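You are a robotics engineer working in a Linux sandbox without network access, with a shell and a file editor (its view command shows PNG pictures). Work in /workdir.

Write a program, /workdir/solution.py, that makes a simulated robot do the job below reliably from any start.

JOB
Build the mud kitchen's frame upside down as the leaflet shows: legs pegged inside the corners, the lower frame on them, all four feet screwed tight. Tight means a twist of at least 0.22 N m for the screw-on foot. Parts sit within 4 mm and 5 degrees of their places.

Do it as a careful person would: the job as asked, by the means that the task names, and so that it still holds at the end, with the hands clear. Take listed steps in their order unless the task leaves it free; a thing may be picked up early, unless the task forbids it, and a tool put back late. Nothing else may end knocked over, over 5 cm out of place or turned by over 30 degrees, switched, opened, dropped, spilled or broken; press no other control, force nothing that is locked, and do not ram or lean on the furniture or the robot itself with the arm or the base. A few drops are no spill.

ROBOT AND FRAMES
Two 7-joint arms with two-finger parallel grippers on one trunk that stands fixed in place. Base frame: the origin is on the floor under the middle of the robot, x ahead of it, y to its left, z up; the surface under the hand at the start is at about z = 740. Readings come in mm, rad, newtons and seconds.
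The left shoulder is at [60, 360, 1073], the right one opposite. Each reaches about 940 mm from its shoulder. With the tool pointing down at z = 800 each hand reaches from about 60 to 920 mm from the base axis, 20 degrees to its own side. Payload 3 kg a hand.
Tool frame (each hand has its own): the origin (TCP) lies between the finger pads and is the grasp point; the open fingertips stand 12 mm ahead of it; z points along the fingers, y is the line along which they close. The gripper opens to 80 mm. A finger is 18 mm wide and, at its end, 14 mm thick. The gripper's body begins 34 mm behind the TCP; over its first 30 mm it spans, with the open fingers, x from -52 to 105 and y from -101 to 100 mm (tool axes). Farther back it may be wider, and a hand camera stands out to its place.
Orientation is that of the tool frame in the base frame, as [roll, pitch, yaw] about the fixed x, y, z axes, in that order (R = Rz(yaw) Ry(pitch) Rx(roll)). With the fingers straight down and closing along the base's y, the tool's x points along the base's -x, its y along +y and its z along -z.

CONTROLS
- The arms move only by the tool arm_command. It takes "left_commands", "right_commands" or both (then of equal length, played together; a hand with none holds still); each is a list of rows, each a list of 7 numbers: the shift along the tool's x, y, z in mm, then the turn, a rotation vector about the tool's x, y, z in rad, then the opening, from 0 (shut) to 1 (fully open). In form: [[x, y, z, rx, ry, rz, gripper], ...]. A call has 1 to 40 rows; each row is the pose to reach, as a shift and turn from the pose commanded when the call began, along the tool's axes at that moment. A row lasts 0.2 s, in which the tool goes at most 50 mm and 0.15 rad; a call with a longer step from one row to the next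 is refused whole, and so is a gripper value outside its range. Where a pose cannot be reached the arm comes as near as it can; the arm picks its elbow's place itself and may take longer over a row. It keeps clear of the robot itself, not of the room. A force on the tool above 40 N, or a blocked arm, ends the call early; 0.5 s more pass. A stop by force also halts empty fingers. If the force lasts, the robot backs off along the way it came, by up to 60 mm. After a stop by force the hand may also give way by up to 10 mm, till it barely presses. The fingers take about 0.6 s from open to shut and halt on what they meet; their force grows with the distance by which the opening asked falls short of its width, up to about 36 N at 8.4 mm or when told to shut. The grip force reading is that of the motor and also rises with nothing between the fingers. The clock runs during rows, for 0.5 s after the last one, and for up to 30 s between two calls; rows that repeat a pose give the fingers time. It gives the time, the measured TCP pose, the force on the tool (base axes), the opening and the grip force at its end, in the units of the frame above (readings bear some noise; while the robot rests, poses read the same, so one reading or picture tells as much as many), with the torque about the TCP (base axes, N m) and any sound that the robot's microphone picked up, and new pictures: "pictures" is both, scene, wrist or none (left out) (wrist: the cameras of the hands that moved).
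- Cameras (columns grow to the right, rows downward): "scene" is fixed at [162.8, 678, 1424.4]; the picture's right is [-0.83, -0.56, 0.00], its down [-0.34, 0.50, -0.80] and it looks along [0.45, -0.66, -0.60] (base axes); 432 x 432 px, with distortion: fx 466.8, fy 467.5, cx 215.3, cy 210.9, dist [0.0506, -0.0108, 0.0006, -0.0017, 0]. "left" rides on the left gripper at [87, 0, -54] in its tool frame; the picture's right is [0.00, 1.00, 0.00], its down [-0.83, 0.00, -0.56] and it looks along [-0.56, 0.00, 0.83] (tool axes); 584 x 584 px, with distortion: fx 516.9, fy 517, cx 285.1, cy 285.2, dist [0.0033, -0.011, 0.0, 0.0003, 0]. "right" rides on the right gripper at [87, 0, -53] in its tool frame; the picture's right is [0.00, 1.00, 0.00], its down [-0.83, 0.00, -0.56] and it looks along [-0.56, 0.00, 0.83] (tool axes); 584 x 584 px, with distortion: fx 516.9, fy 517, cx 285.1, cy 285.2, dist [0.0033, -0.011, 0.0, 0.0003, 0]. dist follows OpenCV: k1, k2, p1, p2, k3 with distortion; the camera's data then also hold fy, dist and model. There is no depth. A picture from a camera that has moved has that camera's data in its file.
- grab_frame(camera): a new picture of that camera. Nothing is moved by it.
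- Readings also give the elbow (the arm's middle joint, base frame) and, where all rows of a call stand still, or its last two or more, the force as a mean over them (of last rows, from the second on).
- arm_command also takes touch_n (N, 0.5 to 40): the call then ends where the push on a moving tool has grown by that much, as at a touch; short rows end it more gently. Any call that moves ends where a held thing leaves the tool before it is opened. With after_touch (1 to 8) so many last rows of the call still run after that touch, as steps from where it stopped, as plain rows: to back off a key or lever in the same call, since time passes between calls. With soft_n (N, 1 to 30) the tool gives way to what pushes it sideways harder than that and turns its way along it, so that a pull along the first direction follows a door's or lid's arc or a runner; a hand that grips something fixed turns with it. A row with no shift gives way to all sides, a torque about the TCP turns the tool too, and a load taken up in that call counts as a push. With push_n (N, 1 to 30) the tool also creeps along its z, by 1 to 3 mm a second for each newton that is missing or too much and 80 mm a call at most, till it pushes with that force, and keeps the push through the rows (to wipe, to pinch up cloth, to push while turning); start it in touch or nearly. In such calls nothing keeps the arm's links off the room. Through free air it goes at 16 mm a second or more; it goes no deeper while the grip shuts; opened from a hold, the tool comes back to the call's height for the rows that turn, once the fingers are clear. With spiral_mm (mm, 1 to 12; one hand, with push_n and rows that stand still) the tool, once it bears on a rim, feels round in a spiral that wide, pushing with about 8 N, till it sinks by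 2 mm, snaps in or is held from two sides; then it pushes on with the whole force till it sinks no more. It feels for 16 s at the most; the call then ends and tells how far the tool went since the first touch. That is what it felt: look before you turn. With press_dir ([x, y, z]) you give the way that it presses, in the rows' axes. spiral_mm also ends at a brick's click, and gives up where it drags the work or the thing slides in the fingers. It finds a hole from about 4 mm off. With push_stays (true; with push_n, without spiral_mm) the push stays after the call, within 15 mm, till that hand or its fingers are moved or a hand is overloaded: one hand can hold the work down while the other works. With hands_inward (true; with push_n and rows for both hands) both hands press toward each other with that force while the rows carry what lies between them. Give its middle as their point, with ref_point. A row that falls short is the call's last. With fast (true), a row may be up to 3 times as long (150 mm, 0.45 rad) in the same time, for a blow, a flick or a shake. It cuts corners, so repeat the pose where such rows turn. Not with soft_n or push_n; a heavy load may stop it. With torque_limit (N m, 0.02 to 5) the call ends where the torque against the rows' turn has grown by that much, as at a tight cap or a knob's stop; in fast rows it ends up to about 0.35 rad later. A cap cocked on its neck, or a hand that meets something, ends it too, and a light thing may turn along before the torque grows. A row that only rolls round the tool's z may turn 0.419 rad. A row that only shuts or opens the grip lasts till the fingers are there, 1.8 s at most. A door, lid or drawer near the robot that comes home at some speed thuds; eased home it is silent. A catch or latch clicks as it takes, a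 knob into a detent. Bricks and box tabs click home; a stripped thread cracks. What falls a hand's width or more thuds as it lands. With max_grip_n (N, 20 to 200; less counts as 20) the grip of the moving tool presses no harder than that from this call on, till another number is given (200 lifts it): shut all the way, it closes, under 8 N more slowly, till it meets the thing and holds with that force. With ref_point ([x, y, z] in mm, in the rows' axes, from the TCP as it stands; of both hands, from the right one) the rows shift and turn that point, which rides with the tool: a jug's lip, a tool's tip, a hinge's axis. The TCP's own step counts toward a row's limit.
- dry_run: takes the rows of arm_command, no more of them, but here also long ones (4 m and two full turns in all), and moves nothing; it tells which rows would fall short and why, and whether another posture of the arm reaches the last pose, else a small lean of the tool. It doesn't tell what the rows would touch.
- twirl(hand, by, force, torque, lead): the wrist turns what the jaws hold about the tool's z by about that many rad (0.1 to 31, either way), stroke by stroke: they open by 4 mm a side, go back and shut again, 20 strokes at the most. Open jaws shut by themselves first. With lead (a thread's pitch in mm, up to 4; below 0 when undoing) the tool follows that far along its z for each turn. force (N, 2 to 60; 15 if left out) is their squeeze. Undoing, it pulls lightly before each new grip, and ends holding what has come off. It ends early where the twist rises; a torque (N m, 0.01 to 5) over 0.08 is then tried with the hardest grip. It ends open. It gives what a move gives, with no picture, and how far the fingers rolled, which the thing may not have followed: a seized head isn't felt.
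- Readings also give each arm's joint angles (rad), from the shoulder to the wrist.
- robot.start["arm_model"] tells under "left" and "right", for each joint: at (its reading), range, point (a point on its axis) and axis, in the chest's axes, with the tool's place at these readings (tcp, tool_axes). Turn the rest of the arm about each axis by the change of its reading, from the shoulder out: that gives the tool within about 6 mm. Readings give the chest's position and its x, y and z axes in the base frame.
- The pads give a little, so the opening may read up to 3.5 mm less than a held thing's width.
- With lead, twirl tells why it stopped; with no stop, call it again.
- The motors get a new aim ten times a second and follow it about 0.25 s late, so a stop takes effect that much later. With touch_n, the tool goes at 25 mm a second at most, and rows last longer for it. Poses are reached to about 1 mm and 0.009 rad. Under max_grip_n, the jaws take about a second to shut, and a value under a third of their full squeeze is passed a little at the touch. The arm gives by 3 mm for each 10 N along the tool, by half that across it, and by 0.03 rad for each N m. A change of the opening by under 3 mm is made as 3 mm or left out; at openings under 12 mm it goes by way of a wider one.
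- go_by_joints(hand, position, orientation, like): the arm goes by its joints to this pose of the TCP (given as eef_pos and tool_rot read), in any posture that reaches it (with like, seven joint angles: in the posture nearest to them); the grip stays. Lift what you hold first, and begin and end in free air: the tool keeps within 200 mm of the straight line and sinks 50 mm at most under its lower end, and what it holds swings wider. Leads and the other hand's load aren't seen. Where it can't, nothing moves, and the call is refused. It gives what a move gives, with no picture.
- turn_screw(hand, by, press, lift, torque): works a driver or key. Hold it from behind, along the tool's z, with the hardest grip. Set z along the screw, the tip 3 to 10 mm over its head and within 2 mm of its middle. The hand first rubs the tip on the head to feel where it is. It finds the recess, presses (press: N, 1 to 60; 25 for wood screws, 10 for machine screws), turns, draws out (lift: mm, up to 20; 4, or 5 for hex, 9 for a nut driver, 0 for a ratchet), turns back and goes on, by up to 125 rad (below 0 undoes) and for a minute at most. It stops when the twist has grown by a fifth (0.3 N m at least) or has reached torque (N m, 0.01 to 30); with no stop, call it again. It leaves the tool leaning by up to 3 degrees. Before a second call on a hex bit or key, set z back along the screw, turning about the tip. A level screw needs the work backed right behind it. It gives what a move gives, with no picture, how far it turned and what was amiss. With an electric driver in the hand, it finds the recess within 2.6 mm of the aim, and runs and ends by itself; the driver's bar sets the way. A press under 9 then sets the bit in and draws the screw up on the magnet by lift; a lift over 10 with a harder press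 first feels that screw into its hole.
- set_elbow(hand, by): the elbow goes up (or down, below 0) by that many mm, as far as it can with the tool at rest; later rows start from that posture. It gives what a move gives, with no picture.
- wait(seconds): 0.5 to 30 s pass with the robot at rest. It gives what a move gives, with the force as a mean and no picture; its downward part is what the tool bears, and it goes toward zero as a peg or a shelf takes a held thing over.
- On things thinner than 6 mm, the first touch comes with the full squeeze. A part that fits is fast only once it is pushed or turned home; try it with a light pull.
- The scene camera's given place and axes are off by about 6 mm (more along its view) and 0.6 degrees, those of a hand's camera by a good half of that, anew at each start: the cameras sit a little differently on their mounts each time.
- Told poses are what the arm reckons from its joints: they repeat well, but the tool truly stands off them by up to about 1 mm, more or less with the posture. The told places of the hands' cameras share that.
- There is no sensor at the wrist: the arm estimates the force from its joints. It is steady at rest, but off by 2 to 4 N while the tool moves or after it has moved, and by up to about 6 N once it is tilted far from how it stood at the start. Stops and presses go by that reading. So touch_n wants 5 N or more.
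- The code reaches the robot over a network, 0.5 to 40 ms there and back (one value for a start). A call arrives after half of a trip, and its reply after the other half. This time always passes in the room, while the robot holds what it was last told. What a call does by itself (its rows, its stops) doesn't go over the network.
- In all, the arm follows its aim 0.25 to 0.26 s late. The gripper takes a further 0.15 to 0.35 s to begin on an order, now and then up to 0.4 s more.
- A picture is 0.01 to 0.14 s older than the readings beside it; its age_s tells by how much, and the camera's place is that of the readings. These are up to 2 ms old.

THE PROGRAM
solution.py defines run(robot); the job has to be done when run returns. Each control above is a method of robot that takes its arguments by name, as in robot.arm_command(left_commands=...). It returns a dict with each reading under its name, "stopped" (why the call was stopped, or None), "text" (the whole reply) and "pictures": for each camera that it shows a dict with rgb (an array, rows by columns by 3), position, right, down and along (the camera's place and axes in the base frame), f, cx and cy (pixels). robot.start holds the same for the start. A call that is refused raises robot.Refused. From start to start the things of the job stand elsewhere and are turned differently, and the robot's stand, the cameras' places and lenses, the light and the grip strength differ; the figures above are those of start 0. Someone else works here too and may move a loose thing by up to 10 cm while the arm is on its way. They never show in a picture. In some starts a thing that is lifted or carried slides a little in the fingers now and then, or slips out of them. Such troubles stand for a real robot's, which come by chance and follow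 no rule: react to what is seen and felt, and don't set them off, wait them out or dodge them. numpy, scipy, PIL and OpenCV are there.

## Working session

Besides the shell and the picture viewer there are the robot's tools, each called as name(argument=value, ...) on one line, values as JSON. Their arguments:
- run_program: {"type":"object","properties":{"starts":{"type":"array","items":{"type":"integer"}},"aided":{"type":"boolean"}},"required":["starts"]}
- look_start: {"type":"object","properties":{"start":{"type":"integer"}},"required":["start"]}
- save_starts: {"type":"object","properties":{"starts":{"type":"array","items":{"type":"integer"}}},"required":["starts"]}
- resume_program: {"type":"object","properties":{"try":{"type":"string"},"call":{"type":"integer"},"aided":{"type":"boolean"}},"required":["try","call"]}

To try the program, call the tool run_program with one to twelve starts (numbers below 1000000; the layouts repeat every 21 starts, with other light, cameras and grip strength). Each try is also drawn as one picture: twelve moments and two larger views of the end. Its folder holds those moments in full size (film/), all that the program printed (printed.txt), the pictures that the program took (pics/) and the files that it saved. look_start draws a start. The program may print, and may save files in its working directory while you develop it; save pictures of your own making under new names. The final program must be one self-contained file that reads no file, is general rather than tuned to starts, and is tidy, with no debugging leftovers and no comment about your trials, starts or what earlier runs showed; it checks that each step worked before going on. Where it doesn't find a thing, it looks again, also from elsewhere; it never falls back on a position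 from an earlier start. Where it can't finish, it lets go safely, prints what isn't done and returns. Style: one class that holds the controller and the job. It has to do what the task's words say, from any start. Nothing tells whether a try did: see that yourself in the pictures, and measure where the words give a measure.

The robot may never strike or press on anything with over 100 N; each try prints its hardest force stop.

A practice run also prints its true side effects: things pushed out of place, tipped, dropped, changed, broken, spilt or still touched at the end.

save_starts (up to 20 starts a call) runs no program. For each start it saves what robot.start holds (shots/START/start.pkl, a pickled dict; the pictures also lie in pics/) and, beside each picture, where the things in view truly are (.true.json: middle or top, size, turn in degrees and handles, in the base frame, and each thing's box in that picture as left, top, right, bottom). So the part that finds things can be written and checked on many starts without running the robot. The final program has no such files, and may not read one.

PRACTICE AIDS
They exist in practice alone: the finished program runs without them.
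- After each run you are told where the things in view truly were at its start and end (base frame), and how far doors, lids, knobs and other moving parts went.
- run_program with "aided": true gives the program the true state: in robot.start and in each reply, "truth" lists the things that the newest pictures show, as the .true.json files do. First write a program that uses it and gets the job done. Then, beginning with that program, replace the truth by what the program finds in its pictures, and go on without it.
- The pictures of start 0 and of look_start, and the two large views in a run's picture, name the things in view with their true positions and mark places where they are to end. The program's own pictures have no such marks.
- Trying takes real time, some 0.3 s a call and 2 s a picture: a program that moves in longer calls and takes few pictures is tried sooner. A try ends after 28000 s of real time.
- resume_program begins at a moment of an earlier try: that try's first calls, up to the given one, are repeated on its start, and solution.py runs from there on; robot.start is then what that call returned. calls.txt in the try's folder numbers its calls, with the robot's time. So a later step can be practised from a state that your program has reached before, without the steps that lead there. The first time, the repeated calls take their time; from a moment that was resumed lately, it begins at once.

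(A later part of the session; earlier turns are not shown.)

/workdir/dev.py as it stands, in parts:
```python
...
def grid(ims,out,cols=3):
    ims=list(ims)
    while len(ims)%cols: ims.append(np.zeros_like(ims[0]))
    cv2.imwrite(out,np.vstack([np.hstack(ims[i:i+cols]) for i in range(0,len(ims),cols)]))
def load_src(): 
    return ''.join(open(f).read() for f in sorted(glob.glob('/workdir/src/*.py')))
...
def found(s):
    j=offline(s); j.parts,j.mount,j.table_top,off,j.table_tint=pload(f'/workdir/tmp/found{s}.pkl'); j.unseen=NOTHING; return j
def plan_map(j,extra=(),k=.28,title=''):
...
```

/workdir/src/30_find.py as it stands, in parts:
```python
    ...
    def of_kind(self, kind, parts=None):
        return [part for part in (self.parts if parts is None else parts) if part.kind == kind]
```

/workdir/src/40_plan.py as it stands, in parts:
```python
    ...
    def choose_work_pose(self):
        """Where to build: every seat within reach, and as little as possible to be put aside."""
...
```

```bash
cd /workdir; cat src/40_plan.py src/50_handle.py
```

```text
    # ---------------------------------------------------------------- choosing grasps and places

    def loose(self, kind=None):
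        seated = [seat.part for seat in self.seats]
        return [part for part in self.parts if part.kind not in ('frame', 'leaflet') and part not in seated
                and kind in (None, part.kind)]

    def open_seats(self, kind):
        return [seat for seat in self.seats if seat.kind == kind and seat.part is None]

    def ease(self, hand, places, turns, opening, fixed, backs=(0, 45, 100)):
        """How comfortably the arm holds each pose and backs away from it: up to 30, below zero if it can't."""
        ease = np.full(len(places), 30.0)
        for back in backs[:2]:
            ease = np.minimum(ease, self.posture(hand, places - back * turns[:, :, 2], turns).slack)
        for back in backs:
            left = np.flatnonzero(ease > 0)
            if len(left):
                blocks = self.arm_blocks(hand, places[left] - back * turns[left, :, 2], turns[left], opening)
                room = np.minimum(gaps(blocks, fixed, 20), self.headroom(blocks[:, 4:]) - 5)
                ease[left] = np.minimum(ease[left], 2 * room - 3)
        return ease

    def off_table(self, places, turns):
        """How far the tool must rise from each pose for its fingers to clear the table."""
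        return (2.5 - self.headroom(blocks_at(hand_blocks(40)[:2], places, turns))).clip(0)

    def grasps(self, part, fixed, fitting, hands=HANDS):
        """The ways to take the part among the fixed blocks, best first. Each holds the tool's pose in the part's frame."""
        table, ways = GRASPS[part.kind], []
        index = np.flatnonzero(table.fits & (part.R[2, 2] > 0.98) if fitting else (part.R @ table.R)[:, 2, 2] < -0.6)
        if not len(index):
            return ways
        places, turns = pose_in(part, table.p[index], table.R[index])
        rise = self.off_table(places, turns)
        places[:, 2] += rise
        for hand in hands:
            ease = np.where(rise < 9, self.ease(hand, places, turns, table.opening, fixed), -1)
            twist = self.posture(hand, places, turns).twist
            merit = ease - table.cost[index] - np.abs(twist) - 12 * np.arccos(-turns[:, 2, 2].clip(-1, 1)) * (not fitting)
            ways += [Record(hand=hand, p=(places[i] - part.p) @ part.R, R=table.R[index[i]], ease=ease[i], index=index[i],
                            merit=merit[i] - 12 * self.failures.count((part, hand, index[i])))
                     for i in np.flatnonzero(ease > 0)]
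        return sorted(ways, key=lambda way: -way.merit)

    def seat_ease(self, hand, seat, frame, grasps):
        """How comfortably the hand brings a part to its seat in a frame that stands so, for each of the grasps."""
        table = GRASPS[seat.kind]
        alike = (seat.R @ seat.alike)[:, None]
        places, turns = pose_in(frame, seat.p + (alike @ table.p[grasps, :, None])[..., 0], alike @ table.R[grasps])
        ease = self.ease(hand, places.reshape(-1, 3), turns.reshape(-1, 3, 3), table.opening,
                         self.obstacles(parts=self.of_kind('leaflet')), (0, 70))
        return ease.reshape(len(alike), -1).max(0)

    def serving(self, seat, frame, least=5):
        """The hands that reach the seat."""
        return [hand for hand in HANDS if self.seat_ease(hand, seat, frame, [0])[0] > least]

    def frame_way(self, goal):
        """Frame poses along its way to the goal, lifted over the flat parts."""
        lift = FRAME_LIFT * Z
        places, turns = self.line((self.frame.p + lift, self.frame.R), (goal.p + lift, goal.R), 20.0)
        return np.vstack([self.frame.p + lift, places]), np.concatenate([self.frame.R[None], turns])

    def frame_sweep(self, goal):
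        """The blocks that the frame fills on its way to the goal and there."""
        outer = blocks_of([SHAPES['frame'].bounds])
        there = blocks_at(outer, goal.p, goal.R)
        return there if goal is self.frame else np.concatenate([there, blocks_at(outer, *self.frame_way(goal))[:, 0]])

    def in_the_way(self, goal):
        """The loose parts that keep the frame from going to the goal."""
        if goal is self.frame:
            return []
        sweep = self.frame_sweep(goal)
        return [part for part in self.loose() if gaps(self.obstacles(parts=[part])[None], sweep[:1])[0] < 12
                or part.kind == 'leg' and gaps(self.obstacles(parts=[part])[None], sweep)[0] < 18]

    def later_obstacles(self, part, frame, built=True):
        """What will stand about when the part's turn comes, with the frame standing so."""
        kinds = ORDER[ORDER.index(part.kind) + 1 if built else 1:] + ('leaflet',)
        others = [other for other in self.loose() + self.of_kind('leaflet') if other.kind in kinds]
        blocks = BUILT if built and part.kind != 'leg' else BUILT[:1]
        return np.concatenate([self.obstacles([part], others), blocks_at(blocks, frame.p, frame.R)])

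    def handy(self, part, frame, hands=HANDS, like=None, least=4):
        """Whether the part can be taken for fitting when its turn comes."""
        ways = self.grasps(part, self.later_obstacles(like or part, frame), True, hands)
        return any(way.ease > least for way in ways)

    def choose_work_pose(self):
        """Where to build: every seat within reach, and as little as possible to be put aside."""
        frame = self.frame
        yaw = heading(frame.R[:, 0])
        goals = [frame] + [Record(kind='frame', p=np.array([x, y, TABLE]), R=turn(Z * (yaw + wrap(to - yaw, np.pi))))
                           for x in range(520, 721, 20) for y in range(-160, 161, 20) for to in np.arange(70, 111, 10) * DEG]
        rough = []
        for goal in goals:
            footprint = pose_in(goal, SHAPES['frame'].bounds.corners, goal.R)[0]
            if goal is frame or depth_in([self.table_top], footprint).min() > 10:
                way = np.linalg.norm(goal.p - frame.p) / 400 + np.linalg.norm(turn_of(goal.R @ frame.R.T)) / 2
                blocking = self.in_the_way(goal)
                rough.append((way + (goal is not frame) + len(blocking) + 0.4 * len(self.of_kind('leg', blocking)),
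                              goal, blocking))
        fetchable = {part: bool(self.grasps(part, self.later_obstacles(part, frame, False), False)) for part in self.loose()}
        costs = {}
        for cost, goal, blocking in sorted(rough, key=lambda entry: entry[0]):
            if len(costs) >= 12 and min(costs.values()) < 20 or len(costs) >= 60:
                break
            if (all(fetchable[part] for part in blocking) and all(self.serving(seat, goal, 15) for seat in self.seats)
                    and (goal is frame or self.frame_grasp(goal, self.loose()))):
                costs[goal] = cost + sum(
                    1 if fetchable[part] or self.grasps(part, self.later_obstacles(part, goal, False), False) else 20
                    for part in self.loose() if part not in blocking and not self.handy(part, goal))
        if not costs:
            raise Setback('there is no room to build')
        return min(costs, key=costs.get)

    def frame_grasp(self, goal, without=()):
        """A way to hold the frame's crossbar with which it can be carried to the goal, or None."""
        fixed = self.obstacles([self.frame, *without])
        places, turns = self.frame_way(goal)
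        if gaps(blocks_at(BUILT[:1], places, turns), fixed).min() > 5:
            for way in self.grasps(self.frame, fixed, False):
                if self.ease(way.hand, places + turns @ way.p, turns @ way.R, 50, fixed, (-FRAME_LIFT, 0)).min() > 0:
                    return way
        return None

    def free_places(self, part):
        """Poses, right way up, in which the part is clear of all others and of the frame's way; nearest first."""
        model = SHAPES[part.kind]
        spots = self.grid((360, 820), (-720, 720), TABLE - model.corners[:, 2].min(), 30).reshape(-1, 3)
        turns = turn(Z * np.arange(-180, 180, 30)[:, None] * DEG) @ turn(Z * heading(part.R[:, 0]))
        places, turns = np.repeat(spots, len(turns), 0), np.tile(turns, (len(spots), 1, 1))
        kept = depth_in([self.table_top], places[:, None] + model.bounds.corners @ turns.transpose(0, 2, 1)).min(1) > 20
        places, turns = places[kept], turns[kept]
        blocks = blocks_at(blocks_of([model.bounds]), places, turns)
        sweep = self.frame_sweep(self.work_pose)
        fixed = np.concatenate([self.obstacles([part, self.frame]), sweep if part.kind == 'leg' else sweep[:1],
                                self.frame_sweep(self.frame)])
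        room = gaps(blocks, fixed, 50)
        cost = np.linalg.norm(places - part.p, axis=1) + 40 * np.linalg.norm(turn_of(turns @ part.R.T), axis=1) - 4 * room
        if part.kind == 'leg':
            for other in self.loose():
                if other.kind != 'leg' and not self.handy(other, self.work_pose):
                    cost += 6 * (220 - np.linalg.norm(places - other.p, axis=1)).clip(0)
        order = np.argsort(cost)
        order = order[room[order] > 28]
        return places[order], turns[order]

    def parking(self, part, ways, hands=HANDS):
        """One of the ways to hold the part and a place to put it, from which one of the hands can fit it later."""
        if not ways:
            return None
        places, turns = self.free_places(part)
        fixed, opening, suits = self.obstacles([part]), GRASPS[part.kind].opening, {}
        for way in ways[:40]:
            tool_places, tool_turns = places + turns @ way.p, turns @ way.R
            near = np.flatnonzero((self.posture(way.hand, tool_places, tool_turns).slack > 20) & (tool_turns[:, 2, 2] < -0.6))
            near = near[self.off_table(tool_places[near], tool_turns[near]) < 2][:600] if len(near) else near
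            for i in near[self.ease(way.hand, tool_places[near], tool_turns[near], opening, fixed) > 15][:150]:
                spot = Record(kind=part.kind, p=places[i], R=turns[i])
                if i not in suits:
                    suits[i] = self.handy(spot, self.work_pose, hands, part, 20)
                if suits[i]:
                    return way, spot
        return None

    def pairings(self, kind):
        """Shares out the loose parts of a kind among its open seats. A pair that no hand can do has no way."""
        parts, seats = self.loose(kind), self.open_seats(kind)
        fitting = np.flatnonzero(GRASPS[kind].fits)
        serves = {(seat, hand): self.seat_ease(hand, seat, self.frame, fitting) for seat in seats for hand in HANDS}
        costs, pairs = np.zeros((len(parts), len(seats))), {}
        for i, part in enumerate(parts):
            ways = self.grasps(part, self.obstacles([part]), True)
            for j, seat in enumerate(seats):
                merits = {way: way.merit + serves[seat, way.hand][way.index] for way in ways
                          if serves[seat, way.hand][way.index] > 5}
                way = max(merits, key=merits.get, default=None)
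                distance = np.linalg.norm(pose_in(self.frame, seat.p, seat.R)[0] - part.p)
                costs[i, j] = (distance / 100) ** 2 - merits.get(way, -200)
                pairs[i, j] = Record(part=part, seat=seat, way=way)
        return [pairs[at] for at in zip(*linear_sum_assignment(costs))]

    def hindering_legs(self, part):
        """The fewest loose legs that must go before the part can be taken."""
        legs = [leg for leg in self.loose('leg') if leg is not part]
        choices = []
        for way in self.grasps(part, self.obstacles([part] + legs), False)[:60]:
            p, R = pose_in(part, way.p, way.R)
            blocks = self.arm_blocks(way.hand, p - np.outer((0, 45, 100), R[:, 2]), np.array([R] * 3), 50)
            choices.append([leg for leg in legs if gaps(blocks, self.obstacles(parts=[leg])).min() < 4])
        return min(choices, key=len, default=[])

    # ---------------------------------------------------------------- looking, taking and putting down

    @staticmethod
    def survey_pose(hand, x, y, yaw):
        side = 1 if hand == 'left' else -1
        return np.array([x, side * y, 1200.0]), aim(side * yaw * DEG)

    def go_home(self, hand):
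        p, R = self.survey_pose(hand, *SURVEY[-1])
        return np.linalg.norm(self.tool(hand)[0] - p) < 30 or self.travel(hand, p, R)

    def go(self, hand, p, R):
        """Travels to the pose, with the other hand out of the way."""
        self.go_home(self.other(hand))
        if not self.travel(hand, p, R):
            raise Setback(f"the {hand} hand didn't get through")

    def survey(self):
        """Looks the whole table over with both hands."""
        self.unseen, views = UNSEEN, []
        for hand in sorted(HANDS, key=lambda hand: -abs(self.tool(hand)[0][1])) * 2:
            self.go_home(hand)
        for hand in HANDS:
            self.opening[hand] = 80
            for pose in SURVEY:
                if self.travel(hand, *self.survey_pose(hand, *pose)):
                    views.append(self.look(hand))
        self.take_stock(views)
        self.unseen = NOTHING
        if len(self.open_seats('leg')) < COUNT['leg']:
            self.work_pose = self.frame
        else:
            self.work_pose = self.choose_work_pose()

    def look_at(self, hand, target, distance, tilts, yaws=np.arange(24) * 15 * DEG):
        """A view with the target in its middle, from the handiest of the given tool turns."""
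        turns = np.array([aim(yaw, tilt * DEG) for tilt in tilts for yaw in yaws])
        places = target - turns @ (CAMERA_PLACE + distance * CAMERA_AXIS)
        posture = self.posture(hand, places, turns)
        cost = np.abs(posture.twist - self.posture(hand, *self.tool(hand)).twist) + np.arange(len(turns)) // len(yaws)
        self.go_home(self.other(hand))
        usable = np.flatnonzero((posture.slack > 8) & (self.room(hand, places, turns) > 12))
        for i in usable[np.argsort(cost[usable])][:4]:
            if self.travel(hand, places[i], turns[i]):
                return self.look(hand)
        raise Setback(f"the {hand} hand didn't get a view")

    def hover(self, hand, p, R):
        """A view of a grasp, from over it."""
        self.go(hand, self.within_reach(hand, p + R @ (25, 0, -110), R), R)
        return self.look(hand)

    def recheck(self, part, view):
        """Measures a resting part anew, and makes sure that its neighbours are where they were."""
        before = part.p
        if not self.confirm(part, [view], self.parts) or np.linalg.norm(part.p - before) > 10:
            raise Setback(f"the {part.kind} isn't where it was")
        for other in self.loose():
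            share, count = self.agreement(other, [view], self.parts)
            if count > 30 and share < 0.25:
                raise Setback(f"a {other.kind} isn't where it was")

    def hold(self, hand, part):
        p, R = self.tool(hand)
        part.in_hand = (part.p - p) @ R, R.T @ part.R
        self.held[hand] = part

    def tool_for(self, hand, p, R):
        """The tool's pose that puts what it holds at this pose."""
        offset, turned = self.held[hand].in_hand
        facing = R @ turned.T
        return p - facing @ offset, facing

    def carry(self, hand, poses, step, **options):
        """Takes what the hand holds through the poses. Returns why it stopped early, if it did."""
        stops = [self.tool(hand)] + [self.tool_for(hand, *pose) for pose in poses]
        pieces = [self.line(start, end, step) for start, end in zip(stops, stops[1:])]
        stopped = self.follow(hand, *(np.concatenate(x) for x in zip(*pieces)), **options)
        self.check_grip(hand)
        return stopped

    def bring(self, hand, p, R):
        """Carries what the hand holds through free air to the pose, and returns the view from there."""
        self.go(hand, *self.tool_for(hand, p, R))
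        return self.check_load(hand)

    def check_grip(self, hand):
        kind = self.held[hand].kind
        if abs(self.width(hand) - GRASPS[kind].width) > 4:
            raise Setback(f"the {kind} isn't between the fingers")

    def check_load(self, hand):
        """Measures how the part sits in the fingers, and returns the view."""
        self.check_grip(hand)
        part, view, axes = self.held[hand], self.look(hand), np.kron(np.eye(2), self.tool(hand)[1])
        tries = []
        for spread in (IN_HAND[part.kind], SLID):
            tries.append(Record(kind=part.kind, p=part.p, R=part.R))
            self.fit(tries[-1:], [view], [axes @ np.diag(np.square(spread)) @ axes.T], (8, 5, 3, 2), [])
        best = tries[1] if tries[1].quality > tries[0].quality + 0.1 else tries[0]
        if best.quality < 0.4:
            raise Setback(f'the {part.kind} sits badly in the fingers')
        vars(part).update(vars(best))
        self.hold(hand, part)
        return view

    def pick(self, part, way):
        hand, table = way.hand, GRASPS[part.kind]
        self.attempt = part, hand, way.index
        self.opening[hand] = table.opening
        self.recheck(part, self.hover(hand, *pose_in(part, way.p, way.R)))
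        p, R = pose_in(part, way.p, way.R)
        self.go(hand, p - 40 * R[:, 2], R)
        self.move(hand, p - 20 * R[:, 2], R, step=20)
        if self.move(hand, p, R, step=10, touch_n=12):
            raise Setback(f'the fingers met something on the way to the {part.kind}')
        self.set_jaws(hand, 0, max_grip_n=200)
        self.hold(hand, part)
        self.check_grip(hand)
        self.shift(hand, FRAME_LIFT * Z, step=15)
        self.check_load(hand)

    def let_go(self, hand, back=55):
        """Opens the fingers and draws them away along their own axis."""
        self.set_jaws(hand, GRASPS[self.held[hand].kind].opening)
        self.held[hand] = None
        self.shift(hand, -back * self.tool(hand)[1][:, 2], step=25)

    def put_down(self, hand, spot):
        """Lowers the held part from just over the spot till it rests there, and checks that it does."""
        part = self.held[hand]
        self.carry(hand, [(spot.p + 8 * Z, spot.R)], 15)
        self.carry(hand, [(spot.p - Z, spot.R)], 3, touch_n=10)
        grasp = self.tool(hand)
        self.let_go(hand)
        part.p, part.R = spot.p, spot.R
        self.recheck(part, self.hover(hand, *grasp))

    def park(self, part, hands=HANDS):
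        """Moves a part to where one of the hands can take it later. Tells whether there is a way to."""
        plan = self.parking(part, self.grasps(part, self.obstacles([part]), False), hands)
        if plan:
            way, spot = plan
            self.pick(part, way)
            self.bring(way.hand, spot.p + 30 * Z, spot.R)
            self.put_down(way.hand, spot)
        return bool(plan)

    def move_frame(self):
        goal, way = self.work_pose, self.frame_grasp(self.work_pose)
        if way is None:
            raise Setback("the frame can't be carried")
        places, turns = self.frame_way(goal)
        self.pick(self.frame, way)
        self.carry(way.hand, zip(places[1:], turns[1:]), 42)
        self.check_load(way.hand)
        self.put_down(way.hand, goal)
        self.work_pose = self.frame
```

```bash
cd /workdir; cat src/60_job.py; cat devtail.py pk.py kin.sh
```

```text
    # ---------------------------------------------------------------- fitting the parts

    def see_frame(self, view):
        """Measures the frame's place anew."""
        seated = [seat.part for seat in self.seats if seat.part]
        held = [part for part in self.held.values() if part]
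        self.fit([self.frame], [view], [[3, 3, 0.1, 0.0005, 0.0005, 0.01]], (8, 5, 3, 2), seated + held + self.loose('leg'))
        self.settle()
        if self.frame.quality < 0.45:
            raise Setback("the frame isn't where it was")

    def turn_at(self, hand, seat, rises=(0, 60)):
        """Of the turns in which the held part fills its seat, the one that suits the arm best; in the frame's axes."""
        def comfort(R):
            poses = [self.tool_for(hand, *pose_in(self.frame, seat.p + rise * Z, R)) for rise in rises]
            postures = [self.posture(hand, *pose) for pose in poses]
            return min(min(posture.slack, 30) - abs(posture.twist) for posture in postures)
        return max(seat.R @ seat.alike, key=comfort)

    def fit_leg(self, hand, seat):
        """Leans the leg, feels its low corner into a corner of the socket, and stands it up on the way down."""
        leg, R = self.held[hand], self.turn_at(hand, seat)

        def leaning(corner, lean, inset, height):
            tilt = turn(np.cross(Z, corner) * lean * DEG)
            low = seat.p * (1, 1, 0) + corner * (15.5 - inset) + (FRAME_TOP + height) * Z
            return pose_in(self.frame, low - tilt @ corner * 15, tilt @ R)

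        def comfort(corner):
            p, facing = self.tool_for(hand, *leaning(corner, 12, 4.5, 22))
            return min(self.posture(hand, p, facing).slack, 60) + min(self.room(hand, p[None], facing[None])[0], 15)

        for corner in sorted((np.array([x, y, 0]) for x in (1, -1) for y in (1, -1)), key=comfort, reverse=True)[:3]:
            self.see_frame(self.bring(hand, *leaning(corner, 12, 4.5, 22)))
            self.carry(hand, [leaning(corner, 12, 4.5, 4)], 20)
            steps = (12, 4.5, -3.3), (12, -5, -3.3), (12, -5, -7), (8, -4, -9), (4, -3, -12), (0, -1, -18)
            self.carry(hand, [leaning(corner, *step) for step in steps], 4, touch_n=12)
            for _ in range(3):
                self.carry(hand, [leaning(corner, 0, 0.5, -59)], 5, touch_n=8)
                if leg.p[2] < TABLE + FRAME_FLOOR + 4:
                    self.let_go(hand, 70)
                    return
                if leg.p[2] > TABLE + FRAME_TOP - 8:
                    break
            self.shift(hand, (TABLE + FRAME_TOP + 22 - leg.p[2]) * Z, step=10)
        raise Setback("the leg doesn't go into its socket")

    def fit_peg(self, hand, seat):
        """Slides the peg most of the way in, lets go and pushes it home with the shut fingers."""
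        peg, inward = self.held[hand], seat.R[:, 0]

        def out_by(gap, side=0.0, up=0.0):
            return pose_in(self.frame, seat.p - gap * inward + (0, side, up), seat.R)

        def gap():
            return (out_by(0)[0] - peg.p) @ self.frame.R @ inward

        for offset in (0, 0), (0, 2.5), (0, -2.5), (2.5, 0), (-2.5, 0), (0, 5), (0, -5):
            self.see_frame(self.bring(hand, *out_by(PEG_SHAFT + 16, up=70)))
            self.carry(hand, [out_by(PEG_SHAFT + 16, *offset)], 30)
            self.carry(hand, [out_by(PEG_SHAFT + 5, *offset)], 10)
            self.carry(hand, [out_by(PEG_SHAFT - 10, *offset)], 3, touch_n=6)
            self.see_frame(self.look(hand))
            if gap() < PEG_SHAFT - 5:
                break
            self.carry(hand, [out_by(PEG_SHAFT + 16, *offset)], 10)
        else:
            raise Setback("the peg doesn't find its hole")
        for _ in range(3):
            if not self.carry(hand, [out_by(13)], 4, touch_n=6):
                break
        self.set_jaws(hand, GRASPS['peg'].opening)
        self.held[hand], seat.part, seat.sound = None, peg, False
        self.shift(hand, self.frame.R @ inward * -42, step=20)
        self.push_peg(hand, seat)

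    def push_peg(self, hand, seat):
        inward, R = self.frame.R @ seat.R[:, 0], self.frame.R @ seat.R @ aim(0, 20 * DEG)
        home = pose_in(self.frame, seat.p + 8 * Z, seat.R)[0] - (PEG_HEAD + 13) * inward
        self.opening[hand] = 0
        self.go(hand, home - 45 * inward, R)
        self.move(hand, home - 18 * inward, R, step=6)
        self.move(hand, home + 3 * inward, R, step=3, touch_n=15)
        self.shift(hand, -30 * inward, step=15)

    def stud_tip(self, seat, view, spread):
        """Measures the leg under this corner, and returns the place of its stud's tip."""
        leg = seat.part
        self.fit([leg], [view], [spread], (8, 5, 3, 2))
        return leg.p + LEG_TIP * leg.R[:, 2]

    def legs_under(self, seat):
        legs = [other for other in self.seats if other.kind == 'leg']
        return sorted(legs, key=lambda other: np.linalg.norm(other.p - seat.p))[:1 if seat.kind == 'foot' else 2]

    def measure_span(self, hand, seat):
        """Notes how the two studs that take this rail stand to each other."""
        view = self.look_at(hand, pose_in(self.frame, seat.p, seat.R)[0], RAIL_HALF[seat.kind] * 1.3 + 150, (-10, -25, 5))
        self.see_frame(view)
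        seat.tips = {leg: self.stud_tip(leg, view, LEANING) for leg in self.legs_under(seat)}

    def fit_rail(self, hand, seat):
        """Sets the rail, sloping a little, first on the stud under the camera and then on the far one."""
        rail, R = self.held[hand], self.turn_at(hand, seat)
        half = RAIL_HALF[rail.kind] - 15
        end = np.sign(rail.in_hand[1][0, 0])
        under = -9.0 if rail.kind == 'long rail' else 0.0
        holes = [np.array([side * end * half, 0, under]) for side in (1, -1)]
        near, far = (min(seat.tips, key=lambda leg: np.linalg.norm(leg.p - seat.p - R @ hole)) for hole in holes)
        span = seat.tips[far] - seat.tips[near]
        level = turn(Z * heading(-end * span))
        sloping = level @ turn(Y * end * 10 / (2 * half))

        def set_on(hole, point):
            return point - sloping @ hole, sloping

        def engages(hole, tip):
            self.carry(hand, [set_on(hole, tip + 4 * Z)], 10)
            for _ in range(2):
                miss = (tip - rail.p - rail.R @ hole) * (1, 1, 0)
                if np.linalg.norm(miss) > 0.6:
                    self.shift(hand, miss)
            self.shift(hand, (tip - rail.p - rail.R @ hole - 7 * Z) * Z, step=3, touch_n=6)
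            self.check_load(hand)
            return (rail.p + rail.R @ hole - tip)[2] < -3.5

        tip = seat.tips[near]
        for offset in (0, 0, 0), (0, 0, 0), (2.5, 0, 0), (-2.5, 0, 0), (0, 2.5, 0), (0, -2.5, 0):
            view = self.bring(hand, *set_on(holes[0], tip + 22 * Z + level @ (end * 22, 30, 0)))
            tip = self.stud_tip(near, view, SHIFTED)
            self.carry(hand, [set_on(holes[0], tip + 12 * Z)], 20)
            if engages(holes[0], tip + level @ offset):
                break
            self.shift(hand, 25 * Z, step=10)
        else:
            raise Setback(f"the {rail.kind} doesn't find the first stud")
        for offset in (0, 0, 0), (0, 2.5, 0), (0, -2.5, 0), (2.5, 0, 0), (-2.5, 0, 0), (0, 5, 0), (0, -5, 0):
            if engages(holes[1], tip + span + level @ offset):
                break
        else:
            raise Setback(f"the {rail.kind} doesn't find the second stud")
        middle = rail.p * (1, 1, 0) + (TABLE + RAIL_LEVEL) * Z
        for _ in range(3):
            self.carry(hand, [(middle + min(6, rail.p[2] - middle[2]) * Z, level), (middle, level)], 4, touch_n=7)
            if rail.p[2] < middle[2] + 4:
                break
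        self.let_go(hand)

    def fit_foot(self, hand, seat):
        """Starts the foot on its stud, and screws it down."""
        foot, leg = self.held[hand], self.legs_under(seat)[0]
        tip = leg.part.p + LEG_TIP * Z
        R = self.stroke_start(hand, tip + 15 * Z) @ foot.in_hand[1]
        for offset in (0, 0, 0), (0, 0, 0), (2, 0, 0), (-2, 0, 0), (0, 2, 0), (0, -2, 0):
            view = self.bring(hand, tip + 22 * Z - R @ foot.in_hand[1][0] * 45, R)
            tip = self.stud_tip(leg, view, SHIFTED)
            self.carry(hand, [(tip + offset + 14 * Z, R)], 25)
            self.carry(hand, [(tip + offset + 4 * Z, R)], 10)
            self.carry(hand, [(tip + offset - 7 * Z, R)], 2, touch_n=5)
            self.roll(hand, STROKE, push_n=4, max_grip_n=20)
            sunk = self.tool(hand)[0]
            if self.shift(hand, 7 * Z, step=2, touch_n=6):
                break
            self.shift(hand, 20 * Z, step=10, max_grip_n=200)
        else:
            raise Setback("the foot doesn't catch on its stud")
        self.held[hand], seat.part, seat.sound = None, foot, False
        self.move(hand, sunk)
        self.set_jaws(hand, 45)
        for stroke in range(1, 7):
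            self.move(hand, np.r_[tip[:2], sunk[2] - (stroke + 0.5) * THREAD_PITCH * STROKE / (2 * np.pi)])
            self.opening[hand] = 45
            self.roll(hand, self.arms[hand]['range'][6][0] + 0.15 - self.now[hand + '_joint angles'][6])
            self.set_jaws(hand, 0)
            self.roll(hand, STROKE)
            self.set_jaws(hand, 45)
        self.tighten(hand, seat)

    def stroke_start(self, hand, p):
        """The upright tool turn at this place that leaves the wrist its whole roll for tightening."""
        turns = turn(Z * np.arange(120)[:, None] * 3 * DEG) @ DOWN
        posture = self.posture(hand, np.tile(p, (len(turns), 1)), turns)
        roll = posture.twist * (-1 if hand == 'left' else 1)
        return turns[np.argmin(np.abs(roll - self.arms[hand]['range'][6][0] - 0.2))]

    def roll(self, hand, angle, **options):
        count = int(abs(angle) / 0.41) + 1
        rows = [[0, 0, 0, 0, 0, angle * (i + 1) / count, self.opening[hand] / 80] for i in range(count)]
        return self.take(self.robot.arm_command(**{hand + '_commands': rows}, **options))

    def tighten(self, hand, seat):
        self.set_jaws(hand, 0, max_grip_n=200)
        for _ in range(5):
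            stopped = self.take(self.robot.twirl(hand=hand, by=12.0, lead=THREAD_PITCH, force=20, torque=FOOT_TWIST))
            if stopped:
                seat.tight = 'torque asked' in stopped
                break
        self.set_jaws(hand, 55)
        self.shift(hand, 50 * Z, step=25)

    def inspect(self, hand, seat):
        """Looks at a fitted part, and notes whether it sits in its place."""
        p, R = pose_in(self.frame, seat.p, seat.R)
        self.opening[hand] = 80
        target = p + (120 if seat.kind == 'leg' else 0) * Z
        view = self.look_at(hand, target, 280, (-30, -20) if seat.kind == 'peg' else (0, -15, 10))
        self.see_frame(view)
        part, (p, R) = seat.part, pose_in(self.frame, seat.p, seat.R)
        tries = []
        for out in (0, 6, 13, 25) if seat.kind == 'peg' else (0,):
            tries.append(Record(kind=seat.kind, p=p - out * R[:, 0], R=R))
            self.fit(tries[-1:], [view], [[3, 3, 3, 0.02, 0.02, 0.02]], (8, 5, 3, 2), [o for o in self.parts if o is not part])
        best = max(tries, key=lambda tried: tried.quality)
        seat.offset = (best.p - p) @ R, turn_of(R.T @ best.R) / DEG, best.quality
        seat.sound = True

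    # ---------------------------------------------------------------- the job

    def fit_next(self, kind):
        pairs = self.pairings(kind)
        if not pairs:
            raise Setback(f'a {kind} is missing')
        ready = [pair for pair in pairs if pair.way]
        if not ready:
            if not any(self.park(pair.part, self.serving(pair.seat, self.frame)) for pair in pairs):
                raise Setback(f'no {kind} can be taken')
            return
        pair = max(ready, key=lambda pair: pair.part.p[0] if kind == 'leg' else pair.way.ease)
        hand, seat = pair.way.hand, pair.seat
        if 'rail' in kind:
            self.measure_span(hand, seat)
        self.pick(pair.part, pair.way)
        {'leg': self.fit_leg, 'peg': self.fit_peg, 'foot': self.fit_foot}.get(kind, self.fit_rail)(hand, seat)
        seat.part = pair.part
        self.settle()
        self.inspect(hand, seat)

    def next_step(self):
        """Does what comes next. Tells whether there was anything left to do."""
        kinds = [kind for kind in ORDER if self.open_seats(kind)]
        if not kinds:
            return False
        blocking = self.in_the_way(self.work_pose)
        awkward = blocking + [part for part in self.loose() if kinds[0] == 'leg' and part not in blocking
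                              and not self.handy(part, self.work_pose)]
        if any(self.park(part) for part in awkward):
            return True
        if any(self.park(leg) for part in awkward for leg in self.hindering_legs(part)):
            return True
        if blocking:
            raise Setback("the frame's way can't be cleared")
        if self.work_pose is not self.frame:
            self.move_frame()
        else:
            self.fit_next(kinds[0])
        return True

import pickle, time, copy
np.set_printoptions(precision=2,suppress=True,linewidth=170)
class Spy:
    def __init__(s,robot):
        s.r=robot; s.start=robot.start; s.n=0; s.verbose=True; s.t0=time.time()
    def __getattr__(s,name):
        f=getattr(s.r,name)
        def call(**k):
            s.n+=1
            r=f(**k); s.last=r
            if name not in('grab_frame','dry_run') and s.verbose:
                h=k.get('hand') or ('left' if 'left_commands' in k else 'right')
                opts={a:b for a,b in k.items() if not a.endswith('commands')}
                extra={a:b for a,b in r.items() if not a.startswith(('left_','right_','chest','left joints','right joints')) and a not in('text','pictures','truth','stopped','clock','stops so far')}
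                if opts or r['stopped'] or s.verbose>1: print(f"   #{s.n} {r['clock']:.0f}s {name[:5]} {h[0]} n{len(k.get(h+'_commands',[]))} p{r[h+'_eef_pos']} F{r[h+'_contact_force']} T{r[h+'_ft_torque']} w{r[h+'_grip_width']}",opts or '',(r['stopped'] or '')[:70],{a[:45]:b for a,b in extra.items() if not a.startswith('stopped')} or '')
            return r
        return call
class Dev(Builder):
    def __init__(s,robot,state=None):
        s.k=0
        if state:
            vars(s).update(pickle.load(open(state,'rb'))); s.robot=Spy(robot); s.now=robot.start; s.robot.n=s.calls
        else: super().__init__(Spy(robot))
    def look(s,hand):
        v=super().look(hand)
        s.k+=1
        rec=dict(vars(v)); rec['image']=None; rec['rgb']=cv2.imencode('.png',v.rgb)[1]
        pickle.dump((rec,[dict(vars(p)) for p in s.parts],s.mount),open(f'v{s.robot.n:04d}.pkl','wb'))
        return v
    def state(s,name):
        s.calls=s.robot.n; pickle.dump({k:v for k,v in vars(s).items() if k not in('robot','now')},open(f's_{name}.pkl','wb')); print('STATE',name,'call',s.robot.n)
def from_truth(t):
    n=t['name'];c=np.array(t['centre']);R=turn(Z*t['yaw']*DEG)
    if 'frame' in n: return Record(kind='frame',p=c-33*Z,R=R)
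    if 'leg' in n: return Record(kind='leg',p=c-99*Z,R=R)
    if 'foot' in n: return Record(kind='foot',p=c-10*Z,R=R)
    if 'rail' in n: return Record(kind=n.split()[0]+' rail',p=c,R=R)
    R=turn(Z*(-np.pi/2 if c[1]>0 else np.pi/2))
    return Record(kind='peg',p=c-R[:,0]*13.5,R=R)
def look_pose(target,dist,R):
    along=R@np.array([-.5618,0,.8273]); c=np.array(target,float)-dist*along
    return c-R@np.array([87,0,-54.]),R
import pickle,types
class _U(pickle.Unpickler):
    def find_class(s,m,n): return Record if n in('SimpleNamespace','Record') else super().find_class(m,n)
class _P(pickle.Pickler):
    def reducer_override(s,o): return (types.SimpleNamespace,(),vars(o)) if isinstance(o,types.SimpleNamespace) else NotImplemented
def pload(f): return _U(open(f,'rb')).load()
def pdump(o,f):
    with open(f,'wb') as h: _P(h).dump(o)
export OMP_NUM_THREADS=1 OPENBLAS_NUM_THREADS=1; (python3 kin.py 0 1 2 3 4 5 6 7 8 9 > tmp/o1 2>&1 &  python3 kin.py 10 11 12 13 14 15 16 17 18 19 > tmp/o2 2>&1; wait); cat tmp/o1 tmp/o2
```

```bash
cd /workdir; cat kin.py dev.py; cat sv.py show.py
```

```text
# planner-only dry simulation: moves succeed, pictures are skipped
exec(open('/workdir/dev.py').read()); exec(load_src())
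class Kin(Builder):
    log=''
    def follow(s,hand,places,turns,**o):
        s.rowsn+=len(places); sl=s.posture(hand,places,turns).slack.min()
        if sl<-3: s.log+=f' [slack {sl:.0f} {s.doing}]'
        n=dict(s.now); n[hand+'_eef_pos']=places[-1]; n[hand+'_tool_rot']=Rotation.from_matrix(turns[-1]).as_euler('xyz'); n['stopped']=None
        n[hand+'_grip_width']=s.opening[hand] or (GRASPS[s.attempt[0].kind].width if s.attempt else 0); s.take(n)
        if o.get('touch_n')==6 and s.doing=='foot': return 'touch'
    def look(s,h): s.looks+=1
    def recheck(s,*a): pass
    def see_frame(s,*a): pass
    def fit(s,parts,*a,**k):
        for p in parts: p.quality=1
    def roll(s,*a,**k): pass
    def tighten(s,hand,seat): s.shift(hand,50*Z)
    def pick(s,part,way):
        s.doing=part.kind; s.log+=f' {way.hand[0].upper()}{part.kind[:3]}'; tilt=np.degrees(np.arccos(np.clip(-(part.R@way.R)[2,2],-1,1)))
        if tilt>1 and part.kind!='peg': s.log+='/%.0f'%tilt
        super().pick(part,way)
    def put_down(s,h,spot): s.log+='>(%.0f,%.0f)'%tuple(spot.p[:2]); super().put_down(h,spot)
for st in map(int,sys.argv[1:]):
    j=found(st); j.__class__=Kin; j.frame=j.of_kind('frame')[0]; t0=time.time(); j.rowsn=j.looks=0; j.doing=''
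    try:
        for h in sorted(HANDS,key=lambda h:-abs(j.tool(h)[0][1]))*2: j.go_home(h)
        j.work_pose=j.choose_work_pose()
        for k in range(45):
            if not j.next_step(): break
    except Setback as e:
        import traceback; j.log+=f' !!! {e} '+'>'.join(f.name for f in traceback.extract_tb(e.__traceback__)[2:])
        j.robot=None; j.now={k:v for k,v in j.now.items() if k!='pictures'}; pdump(vars(j),f'/workdir/tmp/kin{st}.pkl')
    print(st,j.log,f'| {j.rowsn*.2:.0f}s {j.looks}pics cpu{time.time()-t0:.0f}',flush=True)
import glob,pickle,json,numpy as np,cv2,sys,time
np.set_printoptions(precision=2,suppress=True,linewidth=160)
def draw(J,view,parts,scale=2,others=None,reach=2):
    im=cv2.resize(view.rgb[:,:,::-1],None,fx=scale,fy=scale,interpolation=cv2.INTER_CUBIC)
    for part in parts:
        m=J.match_edges(view,part,reach,others)
        if not len(m.points): continue
        w,e=J.edge_errors(m); px=J.project(view,w)[0]
        for q,ee,ww in zip(px,e,m.weight):
            c=(255,0,0) if ww<.1 else (0,255,0) if abs(ee)<.6 else (0,255,255) if abs(ee)<1.2 else (0,0,255)
            q=((q+.5)*scale-.5)*16
            cv2.circle(im,(int(q[0]),int(q[1])),int(14*max(1,scale*.6)),c,-1,cv2.LINE_AA,4)
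    return im
def grid(ims,out,cols=3):
    ims=list(ims)
    while len(ims)%cols: ims.append(np.zeros_like(ims[0]))
    cv2.imwrite(out,np.vstack([np.hstack(ims[i:i+cols]) for i in range(0,len(ims),cols)]))
def load_src(): 
    return ''.join(open(f).read() for f in sorted(glob.glob('/workdir/src/*.py')))
def offline(start=0):
    return Builder(Record(start=pickle.load(open(f'/workdir/shots/{start}/start.pkl','rb'))))
def load_view(j,path):
    rec,parts,mount=pload(path)
    v=Record(**rec); v.rgb=cv2.imdecode(v.rgb,1); v.image=cv2.GaussianBlur(v.rgb,(0,0),.6); v.labels=None
    j.parts=[Record(**p) for p in parts]; j.mount=mount
    return v

def survey_dir(s): return [d for d in sorted(glob.glob(f'/workdir/runs/0[12][019]_start{s}')) if int(d.split('/')[-1][:3]) in (19,20,21)][0]
def survey(s):
    j=offline(s); d=survey_dir(s)
    views=[load_view(j,f) for f in sorted(glob.glob(d+'/v*.pkl'))]
    j.parts=[]; j.mount={h:np.zeros(6) for h in HANDS}
    return j,views,pickle.load(open(d+'/truth.pkl','rb'))[0]
def found(s):
    j=offline(s); j.parts,j.mount,j.table_top,off,j.table_tint=pload(f'/workdir/tmp/found{s}.pkl'); j.unseen=NOTHING; return j
def plan_map(j,extra=(),k=.28,title=''):
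    im=np.full((int(900*k),int(1600*k),3),40,np.uint8)
    def poly(P,c,fill=True):
        q=cv2.convexHull(np.c_[(750-P[:,1])*k,(1230-P[:,0])*k].round().astype(np.int32))
        cv2.fillConvexPoly(im,q,c) if fill else cv2.polylines(im,[q],True,c,1)
    poly(j.table_top.corners,(70,110,70))
    col={'frame':(90,150,200),'leg':(0,255,255),'peg':(0,0,255),'foot':(0,0,0),'leaflet':(220,220,220)}
    for p in j.parts:
        for so in (SHAPES[p.kind].solids if p.kind=='peg' else [SHAPES[p.kind].bounds]): poly(so.corners@p.R.T+p.p,col.get(p.kind,(160,210,240)))
    for p in extra: poly(SHAPES[p.kind].bounds.corners@p.R.T+p.p,(255,0,255),False)
    cv2.putText(im,title,(3,18),0,.55,(255,255,255),1)
    return im
exec(open('/workdir/pk.py').read())
import sys
exec(open('/workdir/dev.py').read()); exec(load_src())
J=offline(0)
run=sys.argv[1]
ims=[cv2.resize(load_view(J,f).rgb[:,:,::-1],(400,400),interpolation=cv2.INTER_AREA) for f in sorted(glob.glob(run+'/v*.pkl'))[:16]]
grid(ims,'/workdir/tmp/a.png',4)
import sys
exec(open('/workdir/dev.py').read()); exec(load_src())
J=offline(0); ims=[]
run=glob.glob(f'/workdir/runs/{int(sys.argv[1]):03d}_*')[0]
for n in sys.argv[2].split(','):
    v=load_view(J,f'{run}/v{int(n):04d}.pkl')
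    im=draw(J,v,J.parts,1) if len(sys.argv)>3 and sys.argv[3]=='o' else v.rgb[:,:,::-1].copy()
    cv2.putText(im,n,(5,25),0,.8,(0,255,255),2); ims.append(cv2.resize(im,(584,584)))
grid(ims,'/workdir/tmp/a.png',min(3,len(ims)))
```

```bash
cd /workdir; cat > tmp/maps.py <<'E'
exec(open('/workdir/dev.py').read()); exec(load_src())
ims=[]
for s in range(20):
    j=found(s); j.frame=j.of_kind('frame')[0]
    try: w=[j.choose_work_pose()]
    except Setback: w=[]
    ims.append(plan_map(j,w,.24,str(s)))
grid(ims,'/workdir/tmp/a.png',4)
E
time python3 tmp/maps.py
```

```text
real	1m30.309s
user	1m29.232s
sys	0m0.347s
```

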